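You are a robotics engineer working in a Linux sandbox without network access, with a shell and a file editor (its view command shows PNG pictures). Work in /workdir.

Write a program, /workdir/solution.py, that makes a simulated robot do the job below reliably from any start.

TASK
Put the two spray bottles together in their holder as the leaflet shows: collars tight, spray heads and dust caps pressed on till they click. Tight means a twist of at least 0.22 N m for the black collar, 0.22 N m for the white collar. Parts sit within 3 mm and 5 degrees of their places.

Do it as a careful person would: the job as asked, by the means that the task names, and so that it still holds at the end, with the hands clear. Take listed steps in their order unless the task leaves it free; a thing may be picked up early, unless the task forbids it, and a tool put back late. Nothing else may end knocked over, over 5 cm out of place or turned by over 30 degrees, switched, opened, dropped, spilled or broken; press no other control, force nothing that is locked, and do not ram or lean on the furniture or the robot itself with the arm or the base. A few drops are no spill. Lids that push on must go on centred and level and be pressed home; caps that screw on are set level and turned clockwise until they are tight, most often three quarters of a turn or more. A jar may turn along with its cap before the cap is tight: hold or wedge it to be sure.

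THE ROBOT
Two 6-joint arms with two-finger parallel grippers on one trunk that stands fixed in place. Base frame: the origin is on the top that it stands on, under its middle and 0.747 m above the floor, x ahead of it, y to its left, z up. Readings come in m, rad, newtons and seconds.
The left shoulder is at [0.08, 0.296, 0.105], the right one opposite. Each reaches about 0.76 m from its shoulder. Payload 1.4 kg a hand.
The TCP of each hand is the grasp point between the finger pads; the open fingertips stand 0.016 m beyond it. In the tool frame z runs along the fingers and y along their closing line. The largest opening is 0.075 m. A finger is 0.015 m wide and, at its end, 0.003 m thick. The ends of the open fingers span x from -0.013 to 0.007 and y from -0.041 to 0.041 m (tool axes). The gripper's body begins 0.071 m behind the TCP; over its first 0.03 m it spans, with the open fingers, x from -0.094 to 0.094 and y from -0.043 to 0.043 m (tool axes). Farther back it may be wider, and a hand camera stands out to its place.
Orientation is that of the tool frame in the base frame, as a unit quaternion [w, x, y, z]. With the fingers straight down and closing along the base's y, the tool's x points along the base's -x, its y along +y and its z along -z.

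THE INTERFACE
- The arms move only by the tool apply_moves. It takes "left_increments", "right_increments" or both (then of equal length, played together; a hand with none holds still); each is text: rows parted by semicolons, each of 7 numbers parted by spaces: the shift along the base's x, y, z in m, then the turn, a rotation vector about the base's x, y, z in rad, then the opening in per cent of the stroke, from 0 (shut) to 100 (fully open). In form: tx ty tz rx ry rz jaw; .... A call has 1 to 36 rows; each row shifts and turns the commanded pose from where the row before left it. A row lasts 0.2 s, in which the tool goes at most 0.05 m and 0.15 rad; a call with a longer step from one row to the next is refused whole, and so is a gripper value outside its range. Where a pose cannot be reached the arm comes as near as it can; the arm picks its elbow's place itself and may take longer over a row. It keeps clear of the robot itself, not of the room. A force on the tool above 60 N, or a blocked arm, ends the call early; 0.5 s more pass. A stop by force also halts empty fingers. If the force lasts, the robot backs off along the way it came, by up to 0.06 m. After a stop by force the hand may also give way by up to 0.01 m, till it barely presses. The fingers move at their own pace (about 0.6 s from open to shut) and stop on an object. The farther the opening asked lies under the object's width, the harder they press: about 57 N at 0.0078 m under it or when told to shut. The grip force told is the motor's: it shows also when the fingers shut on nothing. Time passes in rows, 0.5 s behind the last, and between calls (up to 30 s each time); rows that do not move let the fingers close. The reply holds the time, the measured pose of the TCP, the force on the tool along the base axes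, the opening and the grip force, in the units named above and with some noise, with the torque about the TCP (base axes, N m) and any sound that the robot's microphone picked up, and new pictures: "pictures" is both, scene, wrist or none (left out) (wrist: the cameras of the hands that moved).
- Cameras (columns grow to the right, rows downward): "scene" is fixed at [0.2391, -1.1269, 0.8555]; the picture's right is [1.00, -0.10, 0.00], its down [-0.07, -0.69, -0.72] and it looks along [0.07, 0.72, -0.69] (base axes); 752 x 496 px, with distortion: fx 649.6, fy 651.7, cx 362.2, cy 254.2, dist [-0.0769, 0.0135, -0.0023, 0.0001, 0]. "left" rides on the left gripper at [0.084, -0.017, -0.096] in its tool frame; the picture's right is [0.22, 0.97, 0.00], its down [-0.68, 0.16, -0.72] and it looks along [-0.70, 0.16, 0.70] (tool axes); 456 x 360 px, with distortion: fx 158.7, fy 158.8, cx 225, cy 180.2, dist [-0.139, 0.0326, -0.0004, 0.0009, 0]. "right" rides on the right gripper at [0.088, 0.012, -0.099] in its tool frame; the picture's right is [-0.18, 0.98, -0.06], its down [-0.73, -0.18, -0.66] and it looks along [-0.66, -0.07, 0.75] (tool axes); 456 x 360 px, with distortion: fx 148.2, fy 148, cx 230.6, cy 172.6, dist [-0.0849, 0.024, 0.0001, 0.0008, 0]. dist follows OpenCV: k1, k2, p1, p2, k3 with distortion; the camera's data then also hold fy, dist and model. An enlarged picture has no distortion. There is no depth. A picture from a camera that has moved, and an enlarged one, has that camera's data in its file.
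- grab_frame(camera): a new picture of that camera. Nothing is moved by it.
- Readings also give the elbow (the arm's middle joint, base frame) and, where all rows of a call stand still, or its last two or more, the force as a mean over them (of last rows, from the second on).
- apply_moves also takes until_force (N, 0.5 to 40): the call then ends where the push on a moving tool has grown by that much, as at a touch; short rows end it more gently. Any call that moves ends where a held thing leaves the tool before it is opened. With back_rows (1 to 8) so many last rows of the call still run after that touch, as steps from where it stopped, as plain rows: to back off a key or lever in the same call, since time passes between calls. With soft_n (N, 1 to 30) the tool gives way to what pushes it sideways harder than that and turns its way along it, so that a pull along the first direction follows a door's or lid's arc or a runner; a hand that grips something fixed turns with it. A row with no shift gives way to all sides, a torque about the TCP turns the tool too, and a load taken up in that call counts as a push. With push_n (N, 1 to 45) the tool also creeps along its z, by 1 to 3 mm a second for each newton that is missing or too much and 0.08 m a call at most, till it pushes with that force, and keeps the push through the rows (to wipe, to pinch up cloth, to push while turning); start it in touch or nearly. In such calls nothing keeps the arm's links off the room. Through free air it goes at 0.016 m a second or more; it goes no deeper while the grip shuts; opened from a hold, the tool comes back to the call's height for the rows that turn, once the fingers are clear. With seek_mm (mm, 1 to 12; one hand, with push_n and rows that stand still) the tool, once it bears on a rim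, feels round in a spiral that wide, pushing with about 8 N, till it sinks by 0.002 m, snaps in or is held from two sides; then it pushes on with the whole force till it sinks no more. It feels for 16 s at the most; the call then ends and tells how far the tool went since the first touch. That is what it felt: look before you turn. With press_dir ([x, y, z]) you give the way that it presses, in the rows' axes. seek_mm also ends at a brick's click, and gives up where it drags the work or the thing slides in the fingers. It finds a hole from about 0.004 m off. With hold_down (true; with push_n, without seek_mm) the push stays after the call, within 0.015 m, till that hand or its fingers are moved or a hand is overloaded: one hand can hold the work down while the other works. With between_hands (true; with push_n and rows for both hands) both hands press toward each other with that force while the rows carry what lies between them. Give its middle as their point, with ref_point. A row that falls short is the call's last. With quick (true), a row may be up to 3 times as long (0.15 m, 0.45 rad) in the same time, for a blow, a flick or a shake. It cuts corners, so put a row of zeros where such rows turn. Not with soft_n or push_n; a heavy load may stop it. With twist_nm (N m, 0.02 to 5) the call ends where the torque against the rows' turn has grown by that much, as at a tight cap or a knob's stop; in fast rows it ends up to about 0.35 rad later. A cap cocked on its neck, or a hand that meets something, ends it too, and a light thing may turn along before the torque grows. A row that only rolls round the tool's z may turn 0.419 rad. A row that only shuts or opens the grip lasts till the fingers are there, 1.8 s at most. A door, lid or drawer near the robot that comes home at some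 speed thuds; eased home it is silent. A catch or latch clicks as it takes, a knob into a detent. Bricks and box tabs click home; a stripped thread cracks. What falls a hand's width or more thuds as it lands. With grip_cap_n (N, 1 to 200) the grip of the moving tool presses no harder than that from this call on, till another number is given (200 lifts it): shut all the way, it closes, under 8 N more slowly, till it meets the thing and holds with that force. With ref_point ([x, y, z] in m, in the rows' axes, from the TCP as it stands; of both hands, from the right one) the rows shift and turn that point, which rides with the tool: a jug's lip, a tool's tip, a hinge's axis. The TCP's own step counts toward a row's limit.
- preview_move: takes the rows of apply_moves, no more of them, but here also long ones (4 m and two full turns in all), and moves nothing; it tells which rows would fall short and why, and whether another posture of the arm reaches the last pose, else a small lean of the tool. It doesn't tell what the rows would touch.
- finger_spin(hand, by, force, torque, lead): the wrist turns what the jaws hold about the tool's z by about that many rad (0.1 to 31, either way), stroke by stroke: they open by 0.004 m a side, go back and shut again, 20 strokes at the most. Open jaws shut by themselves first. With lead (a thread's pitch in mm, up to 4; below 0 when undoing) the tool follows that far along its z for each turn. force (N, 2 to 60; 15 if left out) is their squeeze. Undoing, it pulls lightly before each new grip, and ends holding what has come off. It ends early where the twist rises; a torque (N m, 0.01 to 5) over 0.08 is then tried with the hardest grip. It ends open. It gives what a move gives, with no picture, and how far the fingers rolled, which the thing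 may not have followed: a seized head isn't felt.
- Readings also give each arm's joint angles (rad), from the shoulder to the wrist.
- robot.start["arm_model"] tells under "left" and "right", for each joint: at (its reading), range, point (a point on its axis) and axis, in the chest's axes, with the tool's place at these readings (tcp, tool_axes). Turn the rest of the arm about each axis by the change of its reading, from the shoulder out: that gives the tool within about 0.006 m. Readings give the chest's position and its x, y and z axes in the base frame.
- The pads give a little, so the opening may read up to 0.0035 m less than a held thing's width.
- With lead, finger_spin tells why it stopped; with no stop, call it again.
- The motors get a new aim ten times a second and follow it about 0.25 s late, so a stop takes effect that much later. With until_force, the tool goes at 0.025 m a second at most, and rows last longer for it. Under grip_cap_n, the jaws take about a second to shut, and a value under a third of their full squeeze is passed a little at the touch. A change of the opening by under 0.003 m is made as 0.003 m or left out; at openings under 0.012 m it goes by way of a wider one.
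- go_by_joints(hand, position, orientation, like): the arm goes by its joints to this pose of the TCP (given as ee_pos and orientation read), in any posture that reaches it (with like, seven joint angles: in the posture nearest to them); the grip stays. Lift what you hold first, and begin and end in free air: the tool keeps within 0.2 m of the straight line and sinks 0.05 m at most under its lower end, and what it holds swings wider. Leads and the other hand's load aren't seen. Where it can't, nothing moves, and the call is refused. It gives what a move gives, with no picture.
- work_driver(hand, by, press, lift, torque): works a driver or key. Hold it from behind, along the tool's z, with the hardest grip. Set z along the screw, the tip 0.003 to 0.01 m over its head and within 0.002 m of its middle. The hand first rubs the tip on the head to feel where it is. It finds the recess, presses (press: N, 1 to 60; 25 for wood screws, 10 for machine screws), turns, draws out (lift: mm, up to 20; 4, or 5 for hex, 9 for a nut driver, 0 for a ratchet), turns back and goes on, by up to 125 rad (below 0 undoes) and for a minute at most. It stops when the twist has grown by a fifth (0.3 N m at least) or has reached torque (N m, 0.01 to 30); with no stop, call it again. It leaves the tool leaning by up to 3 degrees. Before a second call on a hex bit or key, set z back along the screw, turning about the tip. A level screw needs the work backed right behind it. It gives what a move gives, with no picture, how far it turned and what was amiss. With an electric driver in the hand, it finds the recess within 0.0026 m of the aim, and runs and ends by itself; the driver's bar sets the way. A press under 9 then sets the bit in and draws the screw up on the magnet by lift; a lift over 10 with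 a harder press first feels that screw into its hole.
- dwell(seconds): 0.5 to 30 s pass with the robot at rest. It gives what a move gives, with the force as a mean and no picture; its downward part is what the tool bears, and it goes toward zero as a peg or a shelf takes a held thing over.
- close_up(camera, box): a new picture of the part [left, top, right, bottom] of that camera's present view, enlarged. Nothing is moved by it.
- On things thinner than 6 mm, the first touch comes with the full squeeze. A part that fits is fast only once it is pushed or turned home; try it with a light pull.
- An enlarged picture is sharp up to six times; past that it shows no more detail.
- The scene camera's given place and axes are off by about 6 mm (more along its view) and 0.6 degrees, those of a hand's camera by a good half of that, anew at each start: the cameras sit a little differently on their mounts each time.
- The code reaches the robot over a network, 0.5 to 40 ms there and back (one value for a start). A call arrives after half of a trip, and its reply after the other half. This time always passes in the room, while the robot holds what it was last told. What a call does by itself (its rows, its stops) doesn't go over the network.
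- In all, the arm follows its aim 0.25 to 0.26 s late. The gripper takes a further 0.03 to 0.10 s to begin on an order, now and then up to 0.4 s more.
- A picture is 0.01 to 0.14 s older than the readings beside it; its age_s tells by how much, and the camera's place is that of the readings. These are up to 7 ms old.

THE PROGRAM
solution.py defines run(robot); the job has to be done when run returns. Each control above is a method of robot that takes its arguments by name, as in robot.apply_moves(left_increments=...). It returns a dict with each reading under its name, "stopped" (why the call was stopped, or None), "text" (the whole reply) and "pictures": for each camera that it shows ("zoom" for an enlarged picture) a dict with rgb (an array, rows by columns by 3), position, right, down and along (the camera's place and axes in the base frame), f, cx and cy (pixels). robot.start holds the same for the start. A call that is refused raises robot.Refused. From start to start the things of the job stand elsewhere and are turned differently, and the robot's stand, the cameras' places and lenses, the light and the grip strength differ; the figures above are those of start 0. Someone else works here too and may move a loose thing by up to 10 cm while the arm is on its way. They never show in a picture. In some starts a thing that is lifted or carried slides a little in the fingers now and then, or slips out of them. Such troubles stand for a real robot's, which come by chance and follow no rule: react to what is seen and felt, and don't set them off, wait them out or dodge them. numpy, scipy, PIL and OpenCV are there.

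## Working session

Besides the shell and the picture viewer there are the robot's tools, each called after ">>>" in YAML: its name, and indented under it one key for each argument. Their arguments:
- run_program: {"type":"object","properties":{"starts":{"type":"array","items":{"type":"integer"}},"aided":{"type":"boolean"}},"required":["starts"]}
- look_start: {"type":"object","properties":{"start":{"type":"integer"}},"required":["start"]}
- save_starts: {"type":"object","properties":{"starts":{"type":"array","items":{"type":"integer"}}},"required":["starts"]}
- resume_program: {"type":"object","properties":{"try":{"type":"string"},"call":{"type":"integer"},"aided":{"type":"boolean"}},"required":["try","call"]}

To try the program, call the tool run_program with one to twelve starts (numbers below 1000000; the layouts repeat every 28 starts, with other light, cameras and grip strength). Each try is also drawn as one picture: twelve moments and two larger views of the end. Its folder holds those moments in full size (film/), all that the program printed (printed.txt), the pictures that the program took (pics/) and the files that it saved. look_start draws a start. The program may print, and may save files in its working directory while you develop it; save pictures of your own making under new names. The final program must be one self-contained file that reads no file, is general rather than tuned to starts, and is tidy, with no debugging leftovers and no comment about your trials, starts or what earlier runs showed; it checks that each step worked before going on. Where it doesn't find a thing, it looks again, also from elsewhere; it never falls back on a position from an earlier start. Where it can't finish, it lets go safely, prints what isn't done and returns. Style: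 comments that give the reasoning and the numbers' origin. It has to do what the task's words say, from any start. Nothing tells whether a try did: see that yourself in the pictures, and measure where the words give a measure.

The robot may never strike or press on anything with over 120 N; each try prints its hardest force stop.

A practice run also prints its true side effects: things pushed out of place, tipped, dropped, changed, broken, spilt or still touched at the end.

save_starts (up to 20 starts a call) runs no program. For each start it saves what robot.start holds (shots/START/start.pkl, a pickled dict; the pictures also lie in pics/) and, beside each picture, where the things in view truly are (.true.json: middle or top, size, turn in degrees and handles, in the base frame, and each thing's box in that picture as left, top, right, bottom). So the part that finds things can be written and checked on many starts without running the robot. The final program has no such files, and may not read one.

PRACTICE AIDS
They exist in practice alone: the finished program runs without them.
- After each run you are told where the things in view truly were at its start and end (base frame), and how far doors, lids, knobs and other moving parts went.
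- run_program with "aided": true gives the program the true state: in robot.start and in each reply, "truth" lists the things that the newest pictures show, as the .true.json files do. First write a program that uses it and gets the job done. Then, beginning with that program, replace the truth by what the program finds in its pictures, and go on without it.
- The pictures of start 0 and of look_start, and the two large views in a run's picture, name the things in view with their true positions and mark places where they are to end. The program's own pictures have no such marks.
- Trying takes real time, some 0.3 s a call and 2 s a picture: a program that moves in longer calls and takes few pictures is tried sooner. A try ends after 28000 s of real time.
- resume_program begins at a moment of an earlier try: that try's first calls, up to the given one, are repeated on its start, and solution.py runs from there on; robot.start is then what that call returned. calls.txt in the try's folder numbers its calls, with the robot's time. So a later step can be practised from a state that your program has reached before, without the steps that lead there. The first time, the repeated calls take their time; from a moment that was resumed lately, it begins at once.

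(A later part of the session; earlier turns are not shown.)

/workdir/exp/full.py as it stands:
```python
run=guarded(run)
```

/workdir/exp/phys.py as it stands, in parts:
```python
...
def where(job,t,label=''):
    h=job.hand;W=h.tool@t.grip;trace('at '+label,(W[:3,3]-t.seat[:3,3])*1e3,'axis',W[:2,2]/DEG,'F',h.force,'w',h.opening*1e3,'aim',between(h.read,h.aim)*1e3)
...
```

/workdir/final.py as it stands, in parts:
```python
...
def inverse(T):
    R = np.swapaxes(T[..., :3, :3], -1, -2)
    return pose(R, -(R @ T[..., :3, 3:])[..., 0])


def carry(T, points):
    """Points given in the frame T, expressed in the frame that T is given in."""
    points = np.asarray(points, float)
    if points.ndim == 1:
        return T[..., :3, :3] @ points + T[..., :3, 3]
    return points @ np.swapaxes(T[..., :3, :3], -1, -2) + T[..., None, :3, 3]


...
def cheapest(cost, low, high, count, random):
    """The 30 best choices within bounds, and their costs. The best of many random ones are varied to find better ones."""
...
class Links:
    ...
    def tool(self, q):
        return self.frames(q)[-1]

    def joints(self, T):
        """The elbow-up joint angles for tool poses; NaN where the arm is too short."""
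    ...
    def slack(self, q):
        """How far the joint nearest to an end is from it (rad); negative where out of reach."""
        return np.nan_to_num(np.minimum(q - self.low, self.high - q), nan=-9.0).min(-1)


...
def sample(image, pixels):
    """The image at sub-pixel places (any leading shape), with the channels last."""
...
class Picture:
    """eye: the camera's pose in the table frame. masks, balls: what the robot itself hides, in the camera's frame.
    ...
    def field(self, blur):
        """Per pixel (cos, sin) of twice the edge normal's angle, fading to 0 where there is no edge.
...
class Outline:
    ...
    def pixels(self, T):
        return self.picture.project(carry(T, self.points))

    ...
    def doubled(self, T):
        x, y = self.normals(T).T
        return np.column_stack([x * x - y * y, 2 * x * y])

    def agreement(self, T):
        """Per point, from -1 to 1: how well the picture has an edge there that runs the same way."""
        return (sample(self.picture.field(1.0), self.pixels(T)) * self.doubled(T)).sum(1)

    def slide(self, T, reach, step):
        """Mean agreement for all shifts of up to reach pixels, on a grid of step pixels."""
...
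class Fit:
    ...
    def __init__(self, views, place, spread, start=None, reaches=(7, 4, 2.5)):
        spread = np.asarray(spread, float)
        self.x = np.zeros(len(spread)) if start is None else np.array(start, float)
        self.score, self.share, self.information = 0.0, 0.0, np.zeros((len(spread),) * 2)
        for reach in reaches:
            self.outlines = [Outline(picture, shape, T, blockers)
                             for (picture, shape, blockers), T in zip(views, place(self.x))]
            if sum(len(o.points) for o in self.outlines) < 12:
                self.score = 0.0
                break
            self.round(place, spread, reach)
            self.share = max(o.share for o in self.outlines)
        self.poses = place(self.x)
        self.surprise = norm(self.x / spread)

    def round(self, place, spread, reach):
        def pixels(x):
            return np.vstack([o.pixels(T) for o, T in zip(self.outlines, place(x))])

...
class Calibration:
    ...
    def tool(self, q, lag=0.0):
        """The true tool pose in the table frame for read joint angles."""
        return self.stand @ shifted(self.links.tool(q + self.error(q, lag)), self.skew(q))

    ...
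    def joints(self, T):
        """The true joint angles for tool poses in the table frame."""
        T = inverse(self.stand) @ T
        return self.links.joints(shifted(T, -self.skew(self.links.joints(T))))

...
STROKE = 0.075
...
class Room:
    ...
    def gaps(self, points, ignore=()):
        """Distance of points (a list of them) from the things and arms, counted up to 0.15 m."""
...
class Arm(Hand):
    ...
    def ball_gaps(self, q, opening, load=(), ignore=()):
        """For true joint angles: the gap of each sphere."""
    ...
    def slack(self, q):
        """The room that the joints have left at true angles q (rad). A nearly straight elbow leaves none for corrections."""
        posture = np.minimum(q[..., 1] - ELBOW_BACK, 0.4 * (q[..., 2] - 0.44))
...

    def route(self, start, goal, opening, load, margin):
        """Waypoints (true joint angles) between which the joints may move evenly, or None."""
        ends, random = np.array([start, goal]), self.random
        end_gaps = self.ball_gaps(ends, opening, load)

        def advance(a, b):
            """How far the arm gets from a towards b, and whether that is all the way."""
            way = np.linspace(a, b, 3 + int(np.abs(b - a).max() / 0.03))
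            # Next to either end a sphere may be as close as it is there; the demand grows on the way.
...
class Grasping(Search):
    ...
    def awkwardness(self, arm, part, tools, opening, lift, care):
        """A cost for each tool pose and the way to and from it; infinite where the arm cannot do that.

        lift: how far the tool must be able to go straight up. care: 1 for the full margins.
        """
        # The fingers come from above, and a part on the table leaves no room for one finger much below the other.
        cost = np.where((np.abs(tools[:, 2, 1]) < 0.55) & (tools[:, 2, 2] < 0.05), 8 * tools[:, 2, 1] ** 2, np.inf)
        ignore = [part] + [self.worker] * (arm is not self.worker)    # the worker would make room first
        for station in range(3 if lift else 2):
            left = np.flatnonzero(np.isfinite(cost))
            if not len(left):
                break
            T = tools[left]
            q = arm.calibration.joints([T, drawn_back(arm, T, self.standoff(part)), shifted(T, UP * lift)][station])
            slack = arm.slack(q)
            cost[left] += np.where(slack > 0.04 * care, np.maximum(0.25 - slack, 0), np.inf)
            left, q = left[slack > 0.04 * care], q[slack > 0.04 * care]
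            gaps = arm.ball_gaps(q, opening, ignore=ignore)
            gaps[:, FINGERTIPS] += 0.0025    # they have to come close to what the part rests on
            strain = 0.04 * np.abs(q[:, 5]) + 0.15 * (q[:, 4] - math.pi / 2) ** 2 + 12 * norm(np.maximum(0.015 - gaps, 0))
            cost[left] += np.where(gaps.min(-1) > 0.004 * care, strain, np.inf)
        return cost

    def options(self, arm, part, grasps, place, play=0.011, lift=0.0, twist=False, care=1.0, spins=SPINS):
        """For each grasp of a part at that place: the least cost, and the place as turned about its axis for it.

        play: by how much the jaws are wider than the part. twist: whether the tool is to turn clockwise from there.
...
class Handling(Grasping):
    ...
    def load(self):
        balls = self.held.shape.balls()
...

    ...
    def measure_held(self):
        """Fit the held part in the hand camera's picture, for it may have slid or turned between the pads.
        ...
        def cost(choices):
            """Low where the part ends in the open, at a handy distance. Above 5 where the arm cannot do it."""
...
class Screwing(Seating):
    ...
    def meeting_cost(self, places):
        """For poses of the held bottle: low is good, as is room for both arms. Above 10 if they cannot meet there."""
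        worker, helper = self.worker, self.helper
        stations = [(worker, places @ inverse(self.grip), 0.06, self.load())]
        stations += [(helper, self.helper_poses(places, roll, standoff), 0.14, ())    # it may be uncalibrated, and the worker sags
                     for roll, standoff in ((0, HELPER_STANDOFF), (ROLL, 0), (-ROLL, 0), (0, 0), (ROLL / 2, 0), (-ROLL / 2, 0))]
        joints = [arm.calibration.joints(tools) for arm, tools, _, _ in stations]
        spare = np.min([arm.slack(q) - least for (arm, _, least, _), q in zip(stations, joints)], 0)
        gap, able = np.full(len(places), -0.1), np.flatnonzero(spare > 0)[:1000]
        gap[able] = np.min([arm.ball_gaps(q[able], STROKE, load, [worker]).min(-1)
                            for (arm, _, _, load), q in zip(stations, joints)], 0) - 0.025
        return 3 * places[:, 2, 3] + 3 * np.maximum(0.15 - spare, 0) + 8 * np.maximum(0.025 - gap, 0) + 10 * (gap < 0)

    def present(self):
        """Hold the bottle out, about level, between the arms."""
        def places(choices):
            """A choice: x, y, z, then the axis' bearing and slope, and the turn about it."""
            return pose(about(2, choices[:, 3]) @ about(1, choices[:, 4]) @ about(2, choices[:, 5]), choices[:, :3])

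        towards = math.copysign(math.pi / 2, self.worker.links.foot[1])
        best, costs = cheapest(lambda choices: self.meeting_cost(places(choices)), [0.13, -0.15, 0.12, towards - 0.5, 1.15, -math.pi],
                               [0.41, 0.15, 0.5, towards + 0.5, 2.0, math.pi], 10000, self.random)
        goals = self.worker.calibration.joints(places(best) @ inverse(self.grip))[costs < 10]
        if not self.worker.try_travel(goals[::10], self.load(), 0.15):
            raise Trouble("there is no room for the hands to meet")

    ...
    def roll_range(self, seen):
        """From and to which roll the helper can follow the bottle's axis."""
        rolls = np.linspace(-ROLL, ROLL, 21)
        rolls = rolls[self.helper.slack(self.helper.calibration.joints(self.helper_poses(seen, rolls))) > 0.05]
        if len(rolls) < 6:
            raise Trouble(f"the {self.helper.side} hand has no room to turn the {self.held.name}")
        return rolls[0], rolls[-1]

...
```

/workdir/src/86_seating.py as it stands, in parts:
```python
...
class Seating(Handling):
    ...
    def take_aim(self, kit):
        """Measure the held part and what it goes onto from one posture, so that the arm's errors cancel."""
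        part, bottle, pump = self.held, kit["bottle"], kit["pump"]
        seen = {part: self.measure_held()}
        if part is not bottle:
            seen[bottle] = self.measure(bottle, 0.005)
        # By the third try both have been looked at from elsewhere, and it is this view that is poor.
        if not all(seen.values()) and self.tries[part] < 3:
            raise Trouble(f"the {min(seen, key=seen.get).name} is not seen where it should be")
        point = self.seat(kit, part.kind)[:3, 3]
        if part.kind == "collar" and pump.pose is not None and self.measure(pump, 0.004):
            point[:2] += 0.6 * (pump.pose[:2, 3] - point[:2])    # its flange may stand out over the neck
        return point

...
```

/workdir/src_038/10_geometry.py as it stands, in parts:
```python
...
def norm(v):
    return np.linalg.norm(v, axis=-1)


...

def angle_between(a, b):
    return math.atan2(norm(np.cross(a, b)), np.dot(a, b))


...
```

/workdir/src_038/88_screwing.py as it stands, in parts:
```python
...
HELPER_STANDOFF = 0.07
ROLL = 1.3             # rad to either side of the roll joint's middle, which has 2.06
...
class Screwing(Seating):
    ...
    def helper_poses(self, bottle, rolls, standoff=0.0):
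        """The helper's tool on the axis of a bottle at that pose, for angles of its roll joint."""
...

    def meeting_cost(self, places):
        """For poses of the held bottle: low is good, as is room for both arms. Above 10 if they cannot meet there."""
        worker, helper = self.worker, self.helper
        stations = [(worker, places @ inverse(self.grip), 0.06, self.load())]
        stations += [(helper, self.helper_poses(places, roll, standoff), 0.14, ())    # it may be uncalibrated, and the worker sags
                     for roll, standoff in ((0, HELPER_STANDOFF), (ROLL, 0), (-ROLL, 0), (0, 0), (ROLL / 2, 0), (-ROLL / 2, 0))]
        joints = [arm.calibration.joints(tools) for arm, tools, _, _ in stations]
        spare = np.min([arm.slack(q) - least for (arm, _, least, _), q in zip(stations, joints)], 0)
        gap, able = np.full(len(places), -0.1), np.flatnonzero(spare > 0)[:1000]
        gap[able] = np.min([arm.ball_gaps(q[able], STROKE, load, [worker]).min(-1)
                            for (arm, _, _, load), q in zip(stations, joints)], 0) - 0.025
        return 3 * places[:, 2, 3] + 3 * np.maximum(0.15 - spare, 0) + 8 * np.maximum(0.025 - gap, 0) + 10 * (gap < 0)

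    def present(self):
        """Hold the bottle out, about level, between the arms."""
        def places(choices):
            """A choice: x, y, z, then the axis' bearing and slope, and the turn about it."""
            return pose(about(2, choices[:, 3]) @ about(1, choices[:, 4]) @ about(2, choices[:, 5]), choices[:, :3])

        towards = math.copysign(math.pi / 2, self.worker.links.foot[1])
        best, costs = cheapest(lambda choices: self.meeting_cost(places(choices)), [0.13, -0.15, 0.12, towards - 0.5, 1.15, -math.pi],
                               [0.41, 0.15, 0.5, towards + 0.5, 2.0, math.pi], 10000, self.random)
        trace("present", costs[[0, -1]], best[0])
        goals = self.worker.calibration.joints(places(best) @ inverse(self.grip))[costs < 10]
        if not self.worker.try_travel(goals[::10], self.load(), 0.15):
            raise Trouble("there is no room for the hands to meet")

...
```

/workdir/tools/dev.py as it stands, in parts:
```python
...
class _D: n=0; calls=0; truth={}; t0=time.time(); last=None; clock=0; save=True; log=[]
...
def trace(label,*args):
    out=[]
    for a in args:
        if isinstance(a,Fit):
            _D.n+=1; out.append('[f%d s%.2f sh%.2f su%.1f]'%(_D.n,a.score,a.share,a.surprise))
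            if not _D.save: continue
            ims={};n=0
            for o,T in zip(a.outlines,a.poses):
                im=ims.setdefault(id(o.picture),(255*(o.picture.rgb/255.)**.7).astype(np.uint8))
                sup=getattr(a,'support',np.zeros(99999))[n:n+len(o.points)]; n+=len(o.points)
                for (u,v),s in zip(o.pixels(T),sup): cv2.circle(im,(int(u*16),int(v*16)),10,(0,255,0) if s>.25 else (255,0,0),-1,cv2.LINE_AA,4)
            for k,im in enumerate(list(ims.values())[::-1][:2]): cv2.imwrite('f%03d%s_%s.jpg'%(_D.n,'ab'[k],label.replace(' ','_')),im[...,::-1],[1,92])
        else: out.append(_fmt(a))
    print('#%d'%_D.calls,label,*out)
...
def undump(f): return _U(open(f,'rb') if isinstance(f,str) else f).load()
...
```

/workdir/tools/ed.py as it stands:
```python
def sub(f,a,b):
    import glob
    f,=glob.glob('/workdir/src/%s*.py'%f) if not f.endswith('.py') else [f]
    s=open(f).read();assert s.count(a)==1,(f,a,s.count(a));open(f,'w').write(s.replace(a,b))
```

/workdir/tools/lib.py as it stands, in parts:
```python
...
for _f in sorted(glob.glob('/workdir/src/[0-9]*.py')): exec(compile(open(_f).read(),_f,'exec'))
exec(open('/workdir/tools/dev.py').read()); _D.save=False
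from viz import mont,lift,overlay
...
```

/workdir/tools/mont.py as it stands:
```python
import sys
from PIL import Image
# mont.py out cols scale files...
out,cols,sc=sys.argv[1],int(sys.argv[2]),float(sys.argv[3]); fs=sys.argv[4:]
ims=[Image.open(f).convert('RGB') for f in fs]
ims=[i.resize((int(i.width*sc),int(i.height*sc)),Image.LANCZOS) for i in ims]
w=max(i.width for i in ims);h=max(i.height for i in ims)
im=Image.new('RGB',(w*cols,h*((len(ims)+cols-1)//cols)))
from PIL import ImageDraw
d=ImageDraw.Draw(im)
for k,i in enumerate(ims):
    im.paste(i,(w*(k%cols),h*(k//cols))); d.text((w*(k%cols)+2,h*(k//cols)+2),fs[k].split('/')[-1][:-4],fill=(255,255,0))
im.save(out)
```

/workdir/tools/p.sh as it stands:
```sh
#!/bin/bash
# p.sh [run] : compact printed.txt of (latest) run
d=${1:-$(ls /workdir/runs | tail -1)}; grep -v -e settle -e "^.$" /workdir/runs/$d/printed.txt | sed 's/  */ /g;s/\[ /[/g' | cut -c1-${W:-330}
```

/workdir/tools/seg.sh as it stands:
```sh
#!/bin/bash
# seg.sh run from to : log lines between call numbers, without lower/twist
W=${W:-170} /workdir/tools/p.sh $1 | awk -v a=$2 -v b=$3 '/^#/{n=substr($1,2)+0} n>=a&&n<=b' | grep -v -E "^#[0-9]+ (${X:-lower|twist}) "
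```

```bash
cd /workdir && python tools/mont.py /tmp/m.png 4 0.85 runs/038_start218/f{198,199,216,232,265}a*.jpg $(ls runs/038_start218/pics/119[0-2]_zoom.png); X="lower|twist|press" tools/seg.sh 038_start208 845 862 | grep -v "stops so far" | cut -c1-150;  X="lower|twist|press" tools/seg.sh 038_start219 785 800 | grep -v "stops so far" | cut -c1-150
```

```text
#845 held clear cap [f165 s0.48 sh0.65 su1.9] [-4.66 -1.08 5.75 2.96 15.02 -9.68] w 22.500
#848 held clear cap [f166 s0.28 sh0.70 su1.7] [3.82 0.46 -7.02 2.47 -8.07 -9.88] w 22.500
#849 see blue bottle [f167 s0.32 sh0.74 su1.3] [-1.49 -0.47 -1.32 1.27] [278.26 -278.75 7.86]
clear cap: the clear cap is not seen where it should be
#849 TROUBLE TRUE [0.284, -0.286, 0.15] z[0.133, 0.166] yaw -141 tilt 1
#852 held clear cap [f168 s0.26 sh0.65 su0.5] [-0.07 -0.46 -0.09 0.62 -0.82 -0.91] w 22.500
CHECKPOINT cap1_852 852 real 1265
#854 held clear cap [f169 s0.26 sh0.65 su0.1] [0.02 -0.03 0.02 0.2 -0.95 -0.54] w 22.500
#855 see blue bottle [f170 s0.33 sh0.75 su0.4] [0.89 0.03 -0.36 1.38] [279.16 -278.72 7.5 ]
#856 pinpoint [f171 s0.41 sh1.00 su1.1] [-1.02 -0.11 0.32]
#786 held grey cap [f144 s0.35 sh0.91 su1.5] [0.75 0.42 -0.27 2.49 21.35 2.51] w 23.500
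#789 held grey cap [f145 s0.62 sh0.89 su1.9] [-0.64 -0.61 0.7 -5.04 -15.43 -5.05] w 24.100
#790 see amber bottle [f146 s0.61 sh0.13 su0.1] [-1.25 0.69 0.06 -0.19] [301.2 -278.11 8.39]
grey cap: the amber bottle is not seen where it should be
#790 TROUBLE TRUE [0.309, -0.285, 0.152] z[0.134, 0.169] yaw -122 tilt 2
#793 held grey cap [f147 s0.65 sh0.90 su0.4] [0.13 0.02 -0.21 -1.09 0.59 -1.08] w 24.500
CHECKPOINT cap0_793 793 real 1360
#796 held grey cap [f148 s0.54 sh0.91 su0.4] [-0.03 -0.04 0.08 2.92 3.26 2.87] w 24.500
#797 see amber bottle [f149 s0.44 sh0.28 su0.2] [-1.94 -0.16 -0.2 0.69] [300.51 -278.96 8.12]
#798 pinpoint [f150 s0.30 sh0.28 su0.2] [-0.01 0.16 0.03]ls: cannot access 'runs/038_start218/pics/119[0-2]_zoom.png': No such file or directory
```

View /tmp/m.png

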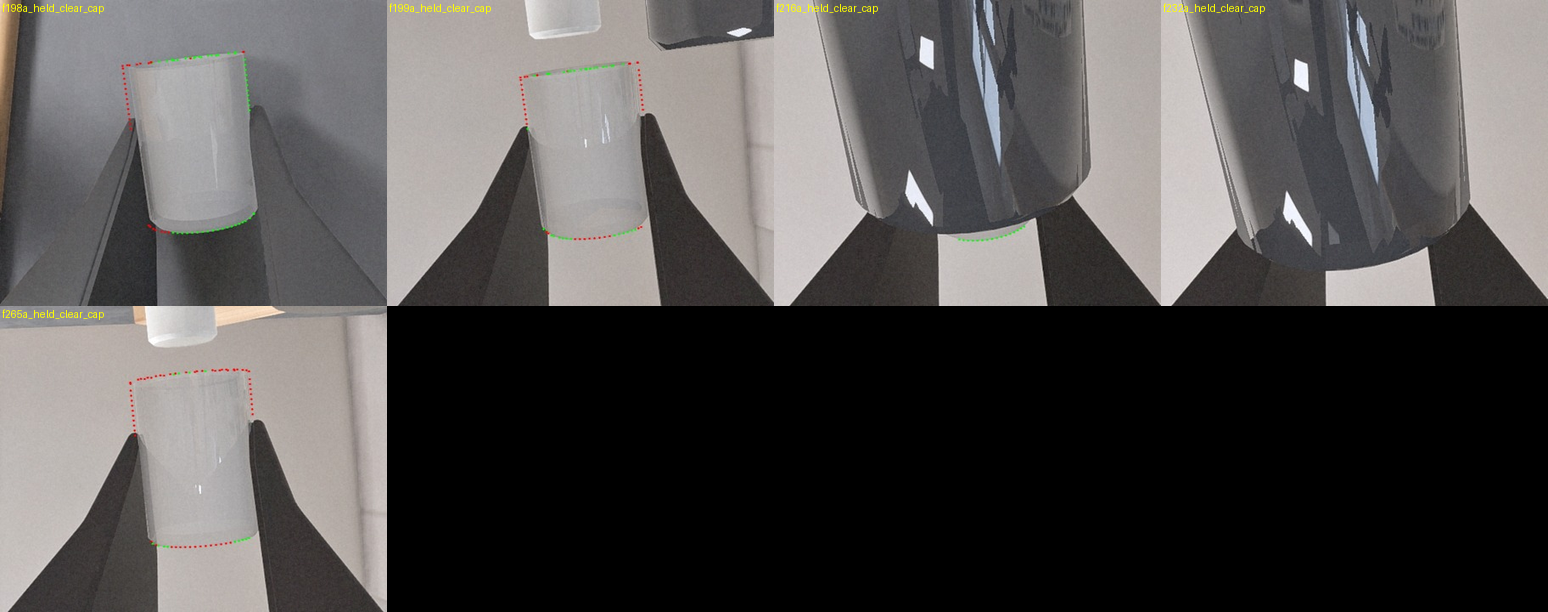

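```bash
cd /workdir && python - <<'E'
exec(open('/workdir/tools/ed.py').read())
sub('84','''            cost[left] += np.where(gaps.min(-1) > 0.004 * care, strain, np.inf)
        return cost
''','''            cost[left] += np.where(gaps.min(-1) > 0.004 * care, strain, np.inf)
        left = np.flatnonzero(np.isfinite(cost))
        for share in (0.4, 0.55, 0.7):    # of the camera's line of sight, which should be clear as well
            cost[left] += 25 * np.maximum(0.015 - self.room.gaps(carry(tools[left], share * arm.calibration.mount[:3, 3]), [arm, *ignore]), 0)
        return cost
''')
sub('86','''        seen = {part: self.measure_held()}
''','''        seen = {part: self.measure_held() or part.kind == "cap"}    # a clear cap hardly shows against a light wall
''')
E
X="lower|press" tools/seg.sh 038_start221 660 692 | grep -v "stops so far" | cut -c1-150; X="lower" tools/seg.sh 038_start223 752 760 | cut -c1-250
```

```text
#660 twist 0.780 0.018 0.057 [0.2 0. -0.7] 27.200
#661 twist 1.040 0.006 0.027 [0.9 0.8 -0.4] 27.200
#662 twist 1.300 0.014 0.014 [0.9 -0.3 -0.6] 27.200
#664 held blue bottle [f113 s0.41 sh0.88 su0.5] [-0.1 0.01 0.23 -1.51 -4.49 0.1 ] w 27.200
#666 presented [f114 s0.60 sh0.99 su0.7] [0.53 -1.2 0.28 -1.66 -0.35 -6.69]
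#671 twist -0.910 0.068 0.067 [0.3 -0.1 -1.5] 27.200
#672 twist -0.650 0.020 0.022 [1.1 0.7 -1.6] 27.200
#673 twist -0.390 0.053 0.024 [0. 0.7 -2.3] 27.200
#674 twist -0.130 0.086 0.049 [1. 1.5 -2.3] 27.200
#675 twist 0.130 0.028 -0.009 [0.4 0.5 -2.2] 27.200
#676 twist 0.390 0.041 0.025 [-0.7 1.1 -2.4] 27.200
#677 twist 0.650 -0.010 -0.001 [0.5 -0.5 -1.7] 27.200
#678 twist 0.910 0.016 -0.025 [1.3 -0.6 -1.6] 27.200
#679 twist 1.040 0.055 0.026 [0.3 -1.2 -2.2] 27.200
#681 held blue bottle [f115 s0.44 sh0.88 su0.4] [-0.06 -0.02 0.19 -0.1 -7.25 -0. ] w 27.200
#683 presented [f116 s0.64 sh0.99 su0.8] [1.31 -0.9 -2. -11.4 0.57 -9.22]
white collar: a pose is out of reach
#688 TROUBLE TRUE [0.282, -0.11, 0.175] z[0.155, 0.194] yaw -173 tilt 84
#690 held blue bottle [f117 s0.43 sh0.88 su0.2] [-0.06 -0. 0.07 -1.23 -1.97 0.08] w 27.200
CHECKPOINT bottle1_690 690 real 1085
#690 renew
#752 press 33 [-1.55 -0.32 -9.65 3.86 29.65 3.03] [0. -0.7 25. ]
#753 press 36 [-1.54 -0.11 -10.25 3.71 29.69 3.65] [-0.2 0. 28.9]
#754 press 39 [-1.59 0.14 -10.75 5.71 31.51 6.11] [0.2 0.8 31.9]
#755 >> apply_moves heard: snap | stops so far: 1, the hardest at 60 N | stopped in row 2 (right hand): the force on the tool passed its limit at 60 N (the readings are f
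#755 renew
#756 >> go_by_joints stops so far: 1, the hardest at 60 N
#757 >> apply_moves stops so far: 1, the hardest at 60 N
#758 >> apply_moves stops so far: 1, the hardest at 60 N
#759 >> apply_moves stops so far: 1, the hardest at 60 N
#760 >> apply_moves stops so far: 1, the hardest at 60 N
CHECKPOINT cap0_760 760 real 1092
```

```bash
cd /workdir && grep -h " present " runs/038_start*/printed.txt | cut -c1-90 | tr '\n' ';' | sed 's/  */ /g'; echo; X="lower|press|twist" tools/seg.sh 038_start221 610 662 | grep "presen" | cut -c1-120; cat > /tmp/a.py <<'E'
exec(open('/workdir/tools/lib.py').read())
job=undump('runs/038_start221/ck_bottle1_690.pkl')
h=job.helper; P=job.held_pose
print(P[:3,3],P[:3,2], len(h.calibration.hand_views))
data=json.load(open(sorted(glob.glob('runs/038_start221/pics/68[2-4]_zoom.json'))[-1])); data['rgb']=np.zeros((9,9,3),np.uint8)
print(h.links.joints(Picture(data).told@inverse(h.calibration.told_mount)))
E
python /tmp/a.py; ls runs/038_start221/pics | grep -E "^6[6-9].*json" | tr '\n' ' '
```

```text
#423 present [0.43 0.46] [ 0.4 -0.05 0.13 1.33 1.76 0.05];#587 present [0.55 0.6 ] [ 0.26 0.09 0.16 1.78 1.56 -0.26];#386 present [1.26 1.32] [ 0.3 -0.08 0.39 -1.78 1.42 1.31];#531 present [1.27 1.41] [ 0.3 -0.04 0.37 -1.72 1.73 -1.27];#356 present [0.69 0.8 ] [ 0.21 -0.06 0.19 -1.68 1.5 0.64];#520 present [0.78 0.87] [ 0.22 -0.04 0.22 -1.68 1.46 0.03];#573 present [0.8 0.85] [ 0.24 -0.02 0.2 -1.62 1.52 1.4 ];#328 present [0.65 0.84] [ 0.23 -0.1 0.15 -1.77 1.56 0.78];#543 present [0.83 1.03] [ 0.23 -0.09 0.16 -1.87 1.57 0.62];#323 present [1.15 1.23] [ 0.25 -0.05 0.34 -1.78 1.38 -2.5 ];#533 present [0.84 1.01] [ 0.2 -0.06 0.17 -1.7 1.51 0.37];#395 present [0.96 1.06] [ 0.25 -0.05 0.26 -1.76 1.43 0.28];#562 present [0.88 1.05] [ 0.24 -0.05 0.19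 -1.66 1.48 0.31];#442 present [0.67 0.77] [ 0.3 0. 0.15 -1.54 1.58 1.02];#619 present [0.78 0.85] [ 0.28 -0.02 0.18 -1.65 1.5 0.94];#734 present [0.7 0.8] [ 0.27 -0.02 0.18 -1.65 1.5 2.17];#363 present [1.26 1.35] [ 0.3 -0.07 0.4 -1.76 1.41 1.41];#513 present [1.29 1.38] [ 0.31 -0.08 0.43 -1.78 1.37 1.78];
#619 present [0.78 0.85] [0.28 -0.02 0.18 -1.65 1.5 0.94]
#624 presented [f108 s0.70 sh1.00 su1.1] [9.22 3.3 -6.49 9.41 -5.06 -23.36]
#626 presented [f109 s0.73 sh0.99 su1.1] [0.6 0.59 0.05 -2.45 0.42 0.37]
#629 presented [f110 s0.63 sh0.99 su0.5] [0.58 0.49 -1.16 -9.56 1.41 2.46]
#646 presented [f112 s0.59 sh0.99 su0.4] [1.5 -0.27 -2.65 -10.55 0.64 -8.74]
[ 0.285 -0.019  0.172] [-0.13  -0.986  0.109] 0
660_zoom.json 665_zoom.json 666_zoom.json 669_zoom.json 672_zoom.json 674_zoom.json 677_zoom.json 692_zoom.json 694_zoom.json Traceback (most recent call last):
  File "/tmp/a.py", line 5, in <module>
    data=json.load(open(sorted(glob.glob('runs/038_start221/pics/68[2-4]_zoom.json'))[-1])); data['rgb']=np.zeros((9,9,3),np.uint8)
                        ~~~~~~~~~~~~~~~~~~~~~~~~~~~~~~~~~~~~~~~~~~~~~~~~~~~~~~~~~~~~~^^^^
IndexError: list index out of range
```

```bash
cd /workdir && cat > /tmp/a.py <<'E'
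exec(open('/workdir/tools/lib.py').read())
job=undump('runs/038_start221/ck_bottle1_690.pkl')
h=job.helper; P=job.held_pose
for f in sorted(glob.glob('runs/038_start221/pics/7[0-9][0-9]_zoom.json')+glob.glob('runs/038_start221/pics/8[0-4][0-9]_zoom.json')):
    data=json.load(open(f)); data['rgb']=np.zeros((9,9,3),np.uint8)
    if data['position'][1]>-0.05:
        q=h.links.joints(Picture(data).told@inverse(h.calibration.told_mount));print(f[-13:],data['position'],q,'%.3f'%h.slack(q))
E
python /tmp/a.py
```

```text
715_zoom.json [0.2243, 0.0803, 0.1348] [-0.498  0.398  2.369 -1.49   2.765 -1.445] 0.039
733_zoom.json [0.225, 0.0794, 0.1348] [-0.5    0.401  2.363 -1.483  2.766 -1.443] 0.047
789_zoom.json [0.2769, 0.1292, 0.0797] [-0.362 -0.024  2.67  -1.352  2.845 -0.266] 0.178
793_zoom.json [0.2854, 0.1092, 0.0775] [-0.424  0.029  2.596 -1.265  2.817 -0.205] 0.264
802_zoom.json [0.2102, 0.0784, 0.153] [-0.517  0.316  2.415 -1.333  2.722 -1.462] 0.197
823_zoom.json [0.2079, 0.0782, 0.1508] [-0.521  0.323  2.425 -1.364  2.719 -1.47 ] 0.165
```

```bash
cd /workdir && python - <<'E'
exec(open('/workdir/tools/ed.py').read())
sub('70','''    def route(''','''    def leeway(self, q):
        """About how far the tool can be turned (rad). With the wrist bent far aside, a small turn takes much of the slack."""
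        return self.slack(q) * np.nan_to_num(np.sin(q[..., 4]))

    def route(''')
sub('88','inverse(self.grip), 0.06, self.load())]','inverse(self.grip), 0.05, self.load())]')
sub('88','standoff), 0.14, ())','standoff), 0.1, ())')
sub('88','[arm.slack(q) - least for','[arm.leeway(q) - least for')
sub('88','rolls[self.helper.slack(','rolls[self.helper.leeway(')
sub('88','3 * np.maximum(0.15 - spare, 0)','4 * np.maximum(0.12 - spare, 0)')
s=open('src/10_geometry.py').read()
import re
for n in ('swing','angle_between','wrap'):
    s,k=re.subn(r'def %s\(.*?\n\n\n'%n,'',s,count=1,flags=re.S); assert k==1
open('src/10_geometry.py','w').write(s)
sub('40','''    def agreement(self, T):
        """Per point, from -1 to 1: how well the picture has an edge there that runs the same way."""
        return (sample(self.picture.field(1.0), self.pixels(T)) * self.doubled(T)).sum(1)

''','')
sub('40','        self.surprise = norm(self.x / spread)\n','')
sub('/workdir/tools/dev.py',"'[f%d s%.2f sh%.2f su%.1f]'%(_D.n,a.score,a.share,a.surprise)","'[f%d s%.2f sh%.2f]'%(_D.n,a.score,a.share)")
E
cat > /tmp/a.py <<'E'
exec(open('/workdir/tools/lib.py').read())
for d in sorted(glob.glob('runs/038_start*')):
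    f=max(glob.glob(d+'/ck_bottle0_[4-5]*')); job=undump(f)
    job.worker.try_travel=lambda *a: True
    print(d[-3:],end=' ');job.present()
E
python /tmp/a.py; cat src/82_search.py
```

```text
202 #0 present [0.428 0.467] [ 0.41  -0.027  0.136  1.209  1.729 -0.244]
208 #0 present [11.196 11.264] [ 0.148 -0.089  0.12  -1.616  1.806 -0.589]
214 #0 present [1.032 1.133] [ 0.192 -0.063  0.151 -1.641  1.527  0.306]
217 #0 present [1.048 1.257] [ 0.227 -0.095  0.143 -1.827  1.624  0.276]
218 #0 present [1.516 1.596] [ 0.259 -0.032  0.354 -1.726  1.823 -2.609]
219 #0 present [11.247 11.284] [ 0.157 -0.114  0.12  -1.893  1.849 -1.316]
221 #0 present [1.649 1.75 ] [ 0.302 -0.055  0.369 -1.707  1.329  1.266]
223 #0 present [11.126 11.223] [ 0.196 -0.083  0.12  -1.723  1.627 -0.075]
# ---------------------------------------------------------------------------------------------
# The search for the loose parts.
# ---------------------------------------------------------------------------------------------

# What goes together, and in which order, by the leaflet.
KITS = [("amber bottle", "black pump", "black collar", "black head", "grey cap"),
        ("blue bottle", "white pump", "white collar", "white head", "clear cap")]
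SOCKET = np.array([32.7, 0, 8]) * MM    # its floor, from the holder's middle on the table
RACK_HOLE = 29 * MM                     # from the rack's middle
USUAL_FACES = {"bottle": ["up"], "pump": [], "collar": ["up"], "head": ["up"], "cap": ["side"]}
ALL_FACES = {"bottle": ["up", "side"], "pump": ["side"], "collar": ["up", "down", "side", "step"],
             "head": ["up", "down", "side"], "cap": ["side", "up", "down"]}
LEAST_SCORE = {"bottle": 0.38, "pump": 0.4, "collar": 0.43, "head": 0.5, "cap": 0.4, "rack": 0.55}


def is_small(part):
    return part.kind in ("collar", "head", "cap")


class Kit(dict):
    """The five parts of one spray bottle, by kind."""

    socket = None    # where the bottle's bottom belongs
    turned = 0.0     # how far the collar has been screwed on (rad)

    def lies_under(self, place):
        return place is not None and norm((place[:3, 3] - self.socket)[:2]) < 0.015


class Search(Survey):
    def take_stock(self):
        self.kits = [Kit({name.split()[1]: self.add(name) for name in names}) for names in KITS]
        self.rack, self.mistakes, self.on_table = self.add("rack"), [], []
        self.missing = [self.rack] + [part for kit in self.kits for part in kit.values()]
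        # The blue label is on the right as one faces the leaflet; that decides if no picture shows the labels.
        end = blue_end(self.holder_pictures) or np.sign(carry(inverse(self.holder.pose), self.leaflet.middle)[1])
        for kit, side in zip(self.kits, (-end, end)):
            kit.socket = carry(self.holder.pose, SOCKET * [side, 1, 1] * self.scale)
        for thing in self.missing:
            thing.last_seen = self.holder.middle
        with suppress(Trouble):    # what is not found now is sought again when its turn comes
            self.search(list(self.missing), self.holder.middle, 0.25, USUAL_FACES)

    def found(self, thing, place):
        for kit in self.kits:
            for part in kit.values():
                if part.pose is not None and part.shape.distance(carry(inverse(part.pose) @ place, thing.shape.middle)) < 0.002:
                    self.lose(part)    # two things cannot be in one place; the later sighting counts
        thing.pose = place
        self.missing.remove(thing)
        self.room.widen(thing.middle, 0.06)
        self.on_table.append(thing.middle)
        trace("found", thing.name, thing.middle * 1e3, place[:3, 2], tru(thing.name))

    def lose(self, thing):
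        """Strike a thing off the map, with the pumps in it if it is the rack."""
        lost = [part for part in self.room.placed() if part is thing or thing is self.rack and self.in_rack(part)]
        for part in lost:
            part.last_seen, part.pose = part.middle, None
        self.missing += lost

    def kit_of(self, part):
        return next(kit for kit in self.kits if part in kit.values())

    def in_rack(self, part):
        return part.kind == "pump" and self.rack.pose is not None and norm(part.middle - self.rack.middle) < 0.045

    def coloured_like(self, picture, kind, place, blockers):
        """Which of the two parts of that kind has the colour seen at that place on the table; None if neither."""
        number = kit_number(kind, tone(picture, self.shapes["turret" if kind == "pump" else kind], place, blockers))
        return None if number is None else self.kits[number][kind]

    def readings(self, picture, spot, size, parts, faces, blockers):
        """As which of the parts, or their fellows in the other kit, a spot can be read: (merit, part, fit) for each way."""
        for shape, kind in {part.shape: part.kind for part in parts}.items():
            for face in faces.get(kind, ()):
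                reach = 0.012 + 0.3 * size + 0.2 * (shape.top - shape.bottom)
                fit = fit_resting(picture, shape, resting_poses(shape, spot, face), blockers, reach, 0.003, 2)
                if fit and fit.score > LEAST_SCORE[kind] and fit.share > 0.75 and abs(fit.x[2]) < 0.008:
                    part = self.coloured_like(picture, kind, fit.pose, blockers)
                    if part and sum(p is part and norm(at - fit.pose[:3, 3]) < 0.015 for p, at in self.mistakes) < 2:
                        # A small outline may suit a piece of a larger thing, so length counts as well.
                        yield (fit.score - 0.25) * (len(fit.support) * shape.spacing) ** 0.4, part, fit

    def identify(self, picture, spot, size, faces, doubted):
        """If the close-up of a spot shows one of the missing parts, and suits no other part better, note it."""
        blockers = self.room.blockers(picture, doubted)
        trace_blob(self, picture, spot, size, blockers)
        found = list(self.readings(picture, spot, size, self.missing, faces, blockers))
        if any(part in self.missing for _, part, _ in found):
            kinds = {part.kind for part in self.missing}
            found += self.readings(picture, spot, size, [part for part in self.kits[0].values() if part.kind not in kinds], faces, blockers)
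            _, part, fit = max(found, key=lambda reading: reading[0])
            trace("is " + part.name, fit)
            if part in self.missing:
                self.found(part, fit.pose)

    def spot_rack(self, arm, picture):
        shape = self.rack.shape
        for spot in wooden_spots(picture, 0.05, self.room.blockers(picture, grow=0.004), self.holder.middle, 0.55):
            close = arm.look(around(spot, 0.065))
            blockers = self.room.blockers(picture)
            fit = close and fit_resting(close, shape, upright(spot * [1, 1, 0], np.arange(18) * math.pi / 18), blockers, 0.05, 0.003)
            if fit and fit.score > LEAST_SCORE["rack"] and fit.share > 0.55:
                ratio = tone(close, shape, fit.pose, blockers)
                if ratio is not None and ratio[0] - ratio[2] > 0.25:
                    return self.found(self.rack, fit.pose)

    def spot_pumps(self, arm):
        shape = self.shapes["pump"]
        for end in (-1, 1):
            hole = carry(self.rack.pose, [end * RACK_HOLE * self.scale, 0, self.rack.shape.top])
            if all(norm(thing.pose[:3, 3] - hole) > 0.02 for thing in self.room.placed()):
                close = arm.look(around(hole, 0.03))
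                fit = close and fit_resting(close, shape, [upright(hole)], self.room.blockers(close), 0.006)
                trace("pump", fit)
                if fit and fit.score > LEAST_SCORE["pump"] and len(fit.support) > 100:
                    ratio = tone(close, self.shapes["turret"], fit.pose, [], on_table=False)
                    pump = ratio is not None and self.kits[int(ratio.mean() > -0.8)]["pump"]
                    if pump in self.missing:
                        self.found(pump, fit.pose)

    def examine(self, arm, faces, centre, doubted):
        """Look for the missing things from where the arm's camera is, also at the places of the doubted ones."""
        picture = arm.glance()
        if self.rack in self.missing:
            self.spot_rack(arm, picture)
        if self.rack.pose is not None and any(part.kind == "pump" for part in self.missing):
            self.spot_pumps(arm)
        spots = blobs(picture, self.room.blockers(picture, doubted, 0.002), self.holder.middle, 0.65)
        trace_spots(picture, spots, self.room.blockers(picture, grow=0.002))
        for spot, size in sorted(spots, key=lambda blob: norm(blob[0] - centre) - 5 * blob[1]):
            covered = not picture.sees(carry(inverse(picture.eye), [spot]), self.room.blockers(picture, doubted))[0]
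            if not covered and any(faces.get(part.kind) for part in self.missing):
                self.identify(arm.look(around(spot, 0.025 + 0.35 * size)), spot, size, faces, doubted)
        return picture

    def search(self, wanted, centre, spread, faces):
        """Look over the table, from the centre outward and again from elsewhere, until the wanted things are found."""
        arm, room = self.worker, self.room
        span = np.arange(-0.75, 0.76, 0.025)
        cells = np.array([[x, y, 0.01] for x in span for y in span if math.hypot(x, y) < 0.75]) + arm.links.foot
        cells = cells[(carry(inverse(self.leaflet.pose), cells)[:, 1] < 0.2) & (cells[:, 0] > -0.12)]    # the table's extent at most
        cells = cells[room.gaps(cells, room.arms) > 0.005]
        chance = 1 / (1 + (norm(cells - centre) / spread) ** 4)

        def in_sight(picture, eye):
            picture.eye, local = eye, carry(inverse(eye), cells)
            return picture.sees(local, room.blockers(picture, grow=0.004)) & (norm(local) < min(0.5, 1.6 * eye[2, 3]))

        arm.whole.masks, room.unseen = arm.masks(), TALLEST_PART
        for number in range(18):
            if not any(thing in self.missing for thing in wanted):
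                break
            targets = self.random.choice(cells, 6, p=chance / chance.sum())
            q, eyes = (np.concatenate(c) for c in zip(*[[v[:12] for v in arm.viewpoints(t, 0.24, 0.42)] for t in targets]))
            arm.try_travel(q[np.argsort([-in_sight(arm.whole, eye).astype(float) @ chance for eye in eyes])])
            # What does not turn up may lie on another face, or have been taken for another part.
            doubted = [part for part in room.placed() if number >= 4 and is_small(part) and part.middle[2] < 0.03]
            picture = self.examine(arm, faces if number < 6 else ALL_FACES, centre, doubted)
            colours = np.log(sample(picture.smooth, picture.project(carry(inverse(picture.eye), cells))) + 8)
            chance *= np.where(in_sight(picture, picture.eye), np.where(like_table(picture, colours), 0.35, 0.1), 1)
            trace("scan", number, [thing.name for thing in self.missing])
        room.unseen = 0.0
        lost = [thing.name for thing in wanted if thing in self.missing]
        if lost:
            raise Trouble("not found: " + ", ".join(lost))
```

```bash
cd /workdir && python - <<'E'
s=open('src/88_screwing.py').read()
a=s.index('        stations = [(worker, places'); b=s.index('    def present')
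s=s[:a]+'''        stations = [(worker, places @ inverse(self.grip), self.load())]
        stations += [(helper, self.helper_poses(places, roll, standoff), ())
                     for roll, standoff in ((0, HELPER_STANDOFF), (0, 0), (ROLL / 2, 0), (-ROLL / 2, 0), (ROLL, 0), (-ROLL, 0))]
        joints = [arm.calibration.joints(tools) for arm, tools, _ in stations]
        # The helper needs more than the worker, as it may be uncalibrated; but it can do without the ends of its roll.
        leeways = np.array([arm.leeway(q) for (arm, _, _), q in zip(stations, joints)]).T - [0.03, 0.06, 0.06, 0.06, 0.06, 0, 0]
        spare, gap = leeways.min(1), np.full(len(places), -0.2)
        able = np.flatnonzero(spare > 0)[:1500]
        gap[able] = np.min([arm.ball_gaps(q[able], STROKE, load, [worker]).min(-1)
                            for (arm, _, load), q in zip(stations, joints)], 0) - 0.025
        return np.where(gap > 0, 2 * places[:, 2, 3], 10) + 4 * np.maximum(0.2 - spare, 0) + 12 * np.maximum(0.025 - gap, 0)

'''+s[b:]
open('src/88_screwing.py','w').write(s)
E
cat > /tmp/a.py <<'E'
exec(open('/workdir/tools/lib.py').read())
for d in sorted(glob.glob('runs/03[578]_start*')):
    f=max(glob.glob(d+'/ck_bottle0_[4-9]??.pkl'),default=None)
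    if not f: continue
    job=undump(f)
    if not job.held: continue
    def tt(goals,*a):
        if not len(goals): return True
        P=job.worker.calibration.stand@job.worker.links.tool(goals[0])@job.grip;h=job.helper
        q=h.calibration.joints(job.helper_poses(P,np.array([-1.3,-.65,0,.65,1.3])))
        print('      leeway',h.leeway(q),'%.2f'%job.worker.leeway(goals[0]),'gap %.3f %.3f'%(h.ball_gaps(q,.075,(),[job.worker]).min(),job.worker.ball_gaps(goals[0],.03,job.load()).min()),'%.1fs'%(time.time()-t));return True
    job.worker.try_travel=tt;t=time.time()
    print(d[-3:],end=' ');job.present()
E
python /tmp/a.py | tr -s ' ' | paste - - | cut -c1-200
```

```text
140 #0 present [1.142 1.22 ] [ 0.328 -0.004 0.187 -1.354 1.427 -0.107]	 leeway [0.08 0.155 0.204 0.195 0.1 ] 0.04 gap 0.047 0.050 5.3s
143 #0 present [1.25 1.344] [ 0.265 0.059 0.229 1.573 1.38 -0.826]	 leeway [0.194 0.267 0.26 0.204 0.13 ] 0.08 gap 0.033 0.052 5.2s
145 #0 present [0.826 0.901] [ 0.302 -0.049 0.341 -1.551 1.332 1.164]	 leeway [0.259 0.396 0.442 0.497 0.474] 0.20 gap 0.050 0.046 7.2s
154 #0 present [1.33 1.376] [ 0.343 -0.063 0.376 -1.636 1.471 0.884]	 leeway [0.219 0.23 0.255 0.299 0.333] 0.10 gap 0.049 0.052 6.1s
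166 #0 present [1.403 1.488] [ 0.264 -0.051 0.433 -1.697 1.326 1.641]	 leeway [0.184 0.292 0.316 0.362 0.414] 0.13 gap 0.038 0.046 4.9s
172 #0 present [1.428 1.494] [ 0.307 -0.07 0.448 -1.756 1.286 1.96 ]	 leeway [0.095 0.217 0.239 0.279 0.324] 0.11 gap 0.047 0.050 4.9s
174 #0 present [0.484 0.58 ] [ 0.311 0.071 0.186 1.529 1.512 -0.406]	 leeway [0.276 0.351 0.361 0.32 0.256] 0.22 gap 0.046 0.039 5.3s
175 #0 present [1.245 1.291] [ 0.295 -0.04 0.185 1.428 1.547 -1.073]	 leeway [0.144 0.195 0.228 0.236 0.207] 0.05 gap 0.039 0.037 4.9s
177 #0 present [1.586 1.782] [ 0.224 -0.068 0.264 -1.773 1.377 0.752]	 leeway [0.149 0.212 0.268 0.291 0.251] 0.04 gap 0.025 0.030 4.7s
179 #0 present [1.036 1.157] [ 0.244 -0.063 0.169 -1.64 1.476 0.154]	 leeway [0.101 0.17 0.213 0.2 0.106] 0.07 gap 0.047 0.049 5.5s
181 #0 present [1.018 1.154] [ 0.227 -0.051 0.299 -1.669 1.363 1.103]	 leeway [0.266 0.346 0.426 0.434 0.39 ] 0.20 gap 0.026 0.029 5.2s
185 #0 present [1.223 1.281] [ 0.223 -0.08 0.195 -1.736 1.453 0.816]	 leeway [0.132 0.197 0.243 0.241 0.166] 0.05 gap 0.043 0.042 5.1s
202 #0 present [0.354 0.396] [ 0.392 -0.013 0.147 1.257 1.647 -0.503]	 leeway [0.385 0.435 0.476 0.447 0.382] 0.23 gap 0.048 0.045 6.5s
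208 #0 present [1.477 1.532] [ 0.3 -0.072 0.42 -1.782 1.331 1.718]	 leeway [0.112 0.207 0.225 0.258 0.291] 0.08 gap 0.049 0.047 5.6s
214 #0 present [1.144 1.191] [ 0.28 -0.038 0.316 -1.607 1.354 0.873]	 leeway [0.232 0.316 0.373 0.421 0.399] 0.11 gap 0.046 0.047 5.2s
217 #0 present [1.204 1.271] [ 0.23 -0.058 0.181 -1.574 1.433 0.671]	 leeway [0.072 0.16 0.218 0.207 0.098] 0.09 gap 0.037 0.039 5.6s
219 #0 present [1.452 1.504] [ 0.326 -0.056 0.367 -1.725 1.35 2.49 ]	 leeway [0.119 0.193 0.211 0.242 0.273] 0.06 gap 0.047 0.047 5.2s
221 #0 present [1.116 1.181] [ 0.275 -0.04 0.174 -1.491 1.445 0.115]	 leeway [0.071 0.149 0.199 0.184 0.079] 0.06 gap 0.048 0.045 5.4s
223 #0 present [1.525 1.554] [ 0.307 -0.07 0.437 -1.786 1.318 1.704]	 leeway [0.092 0.201 0.217 0.247 0.279] 0.07 gap 0.049 0.053 5.8s
```

```bash
cd /workdir && python - <<'E'
exec(open('/workdir/tools/ed.py').read())
sub('88','''        best, costs = cheapest(lambda choices: self.meeting_cost(places(choices)), [0.13, -0.15, 0.12, towards - 0.5, 1.15, -math.pi],
                               [0.41, 0.15, 0.5, towards + 0.5, 2.0, math.pi], 10000, self.random)
''','''        found = [cheapest(lambda choices: self.meeting_cost(places(choices)), [0.13, -0.15, low, towards - 0.5, 1.15, -math.pi],
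                          [0.41, 0.15, high, towards + 0.5, 2.0, math.pi], 7000, self.random)
                 for low, high in ((0.12, 0.28), (0.28, 0.5))]    # beside the leaflet, or over it
        best, costs = min(found, key=lambda pair: pair[1][0])
''')
E
python tools/final.py; python tools/build.py exp/full.py; rm -rf src_038; cp -r src src_039
sed -i 's/03\[578\]_start\*/037_start17[57]/' /tmp/a.py; python /tmp/a.py | tr -s ' ' | paste - - | cut -c1-200
```

```text
unused ['_', 'run']
undefined []
unused in edges {'eye'}
2631 lines, longest 164
175 #0 present [1.231 1.275] [ 0.212 0.04 0.226 1.623 1.374 -0.359]	 leeway [0.208 0.264 0.266 0.185 0.09 ] 0.09 gap 0.035 0.035 7.9s
177 #0 present [ 1.555 11.113] [ 0.216 -0.069 0.263 -1.776 1.359 1.176]	 leeway [0.129 0.194 0.251 0.275 0.231] 0.04 gap 0.028 0.029 8.7s
```

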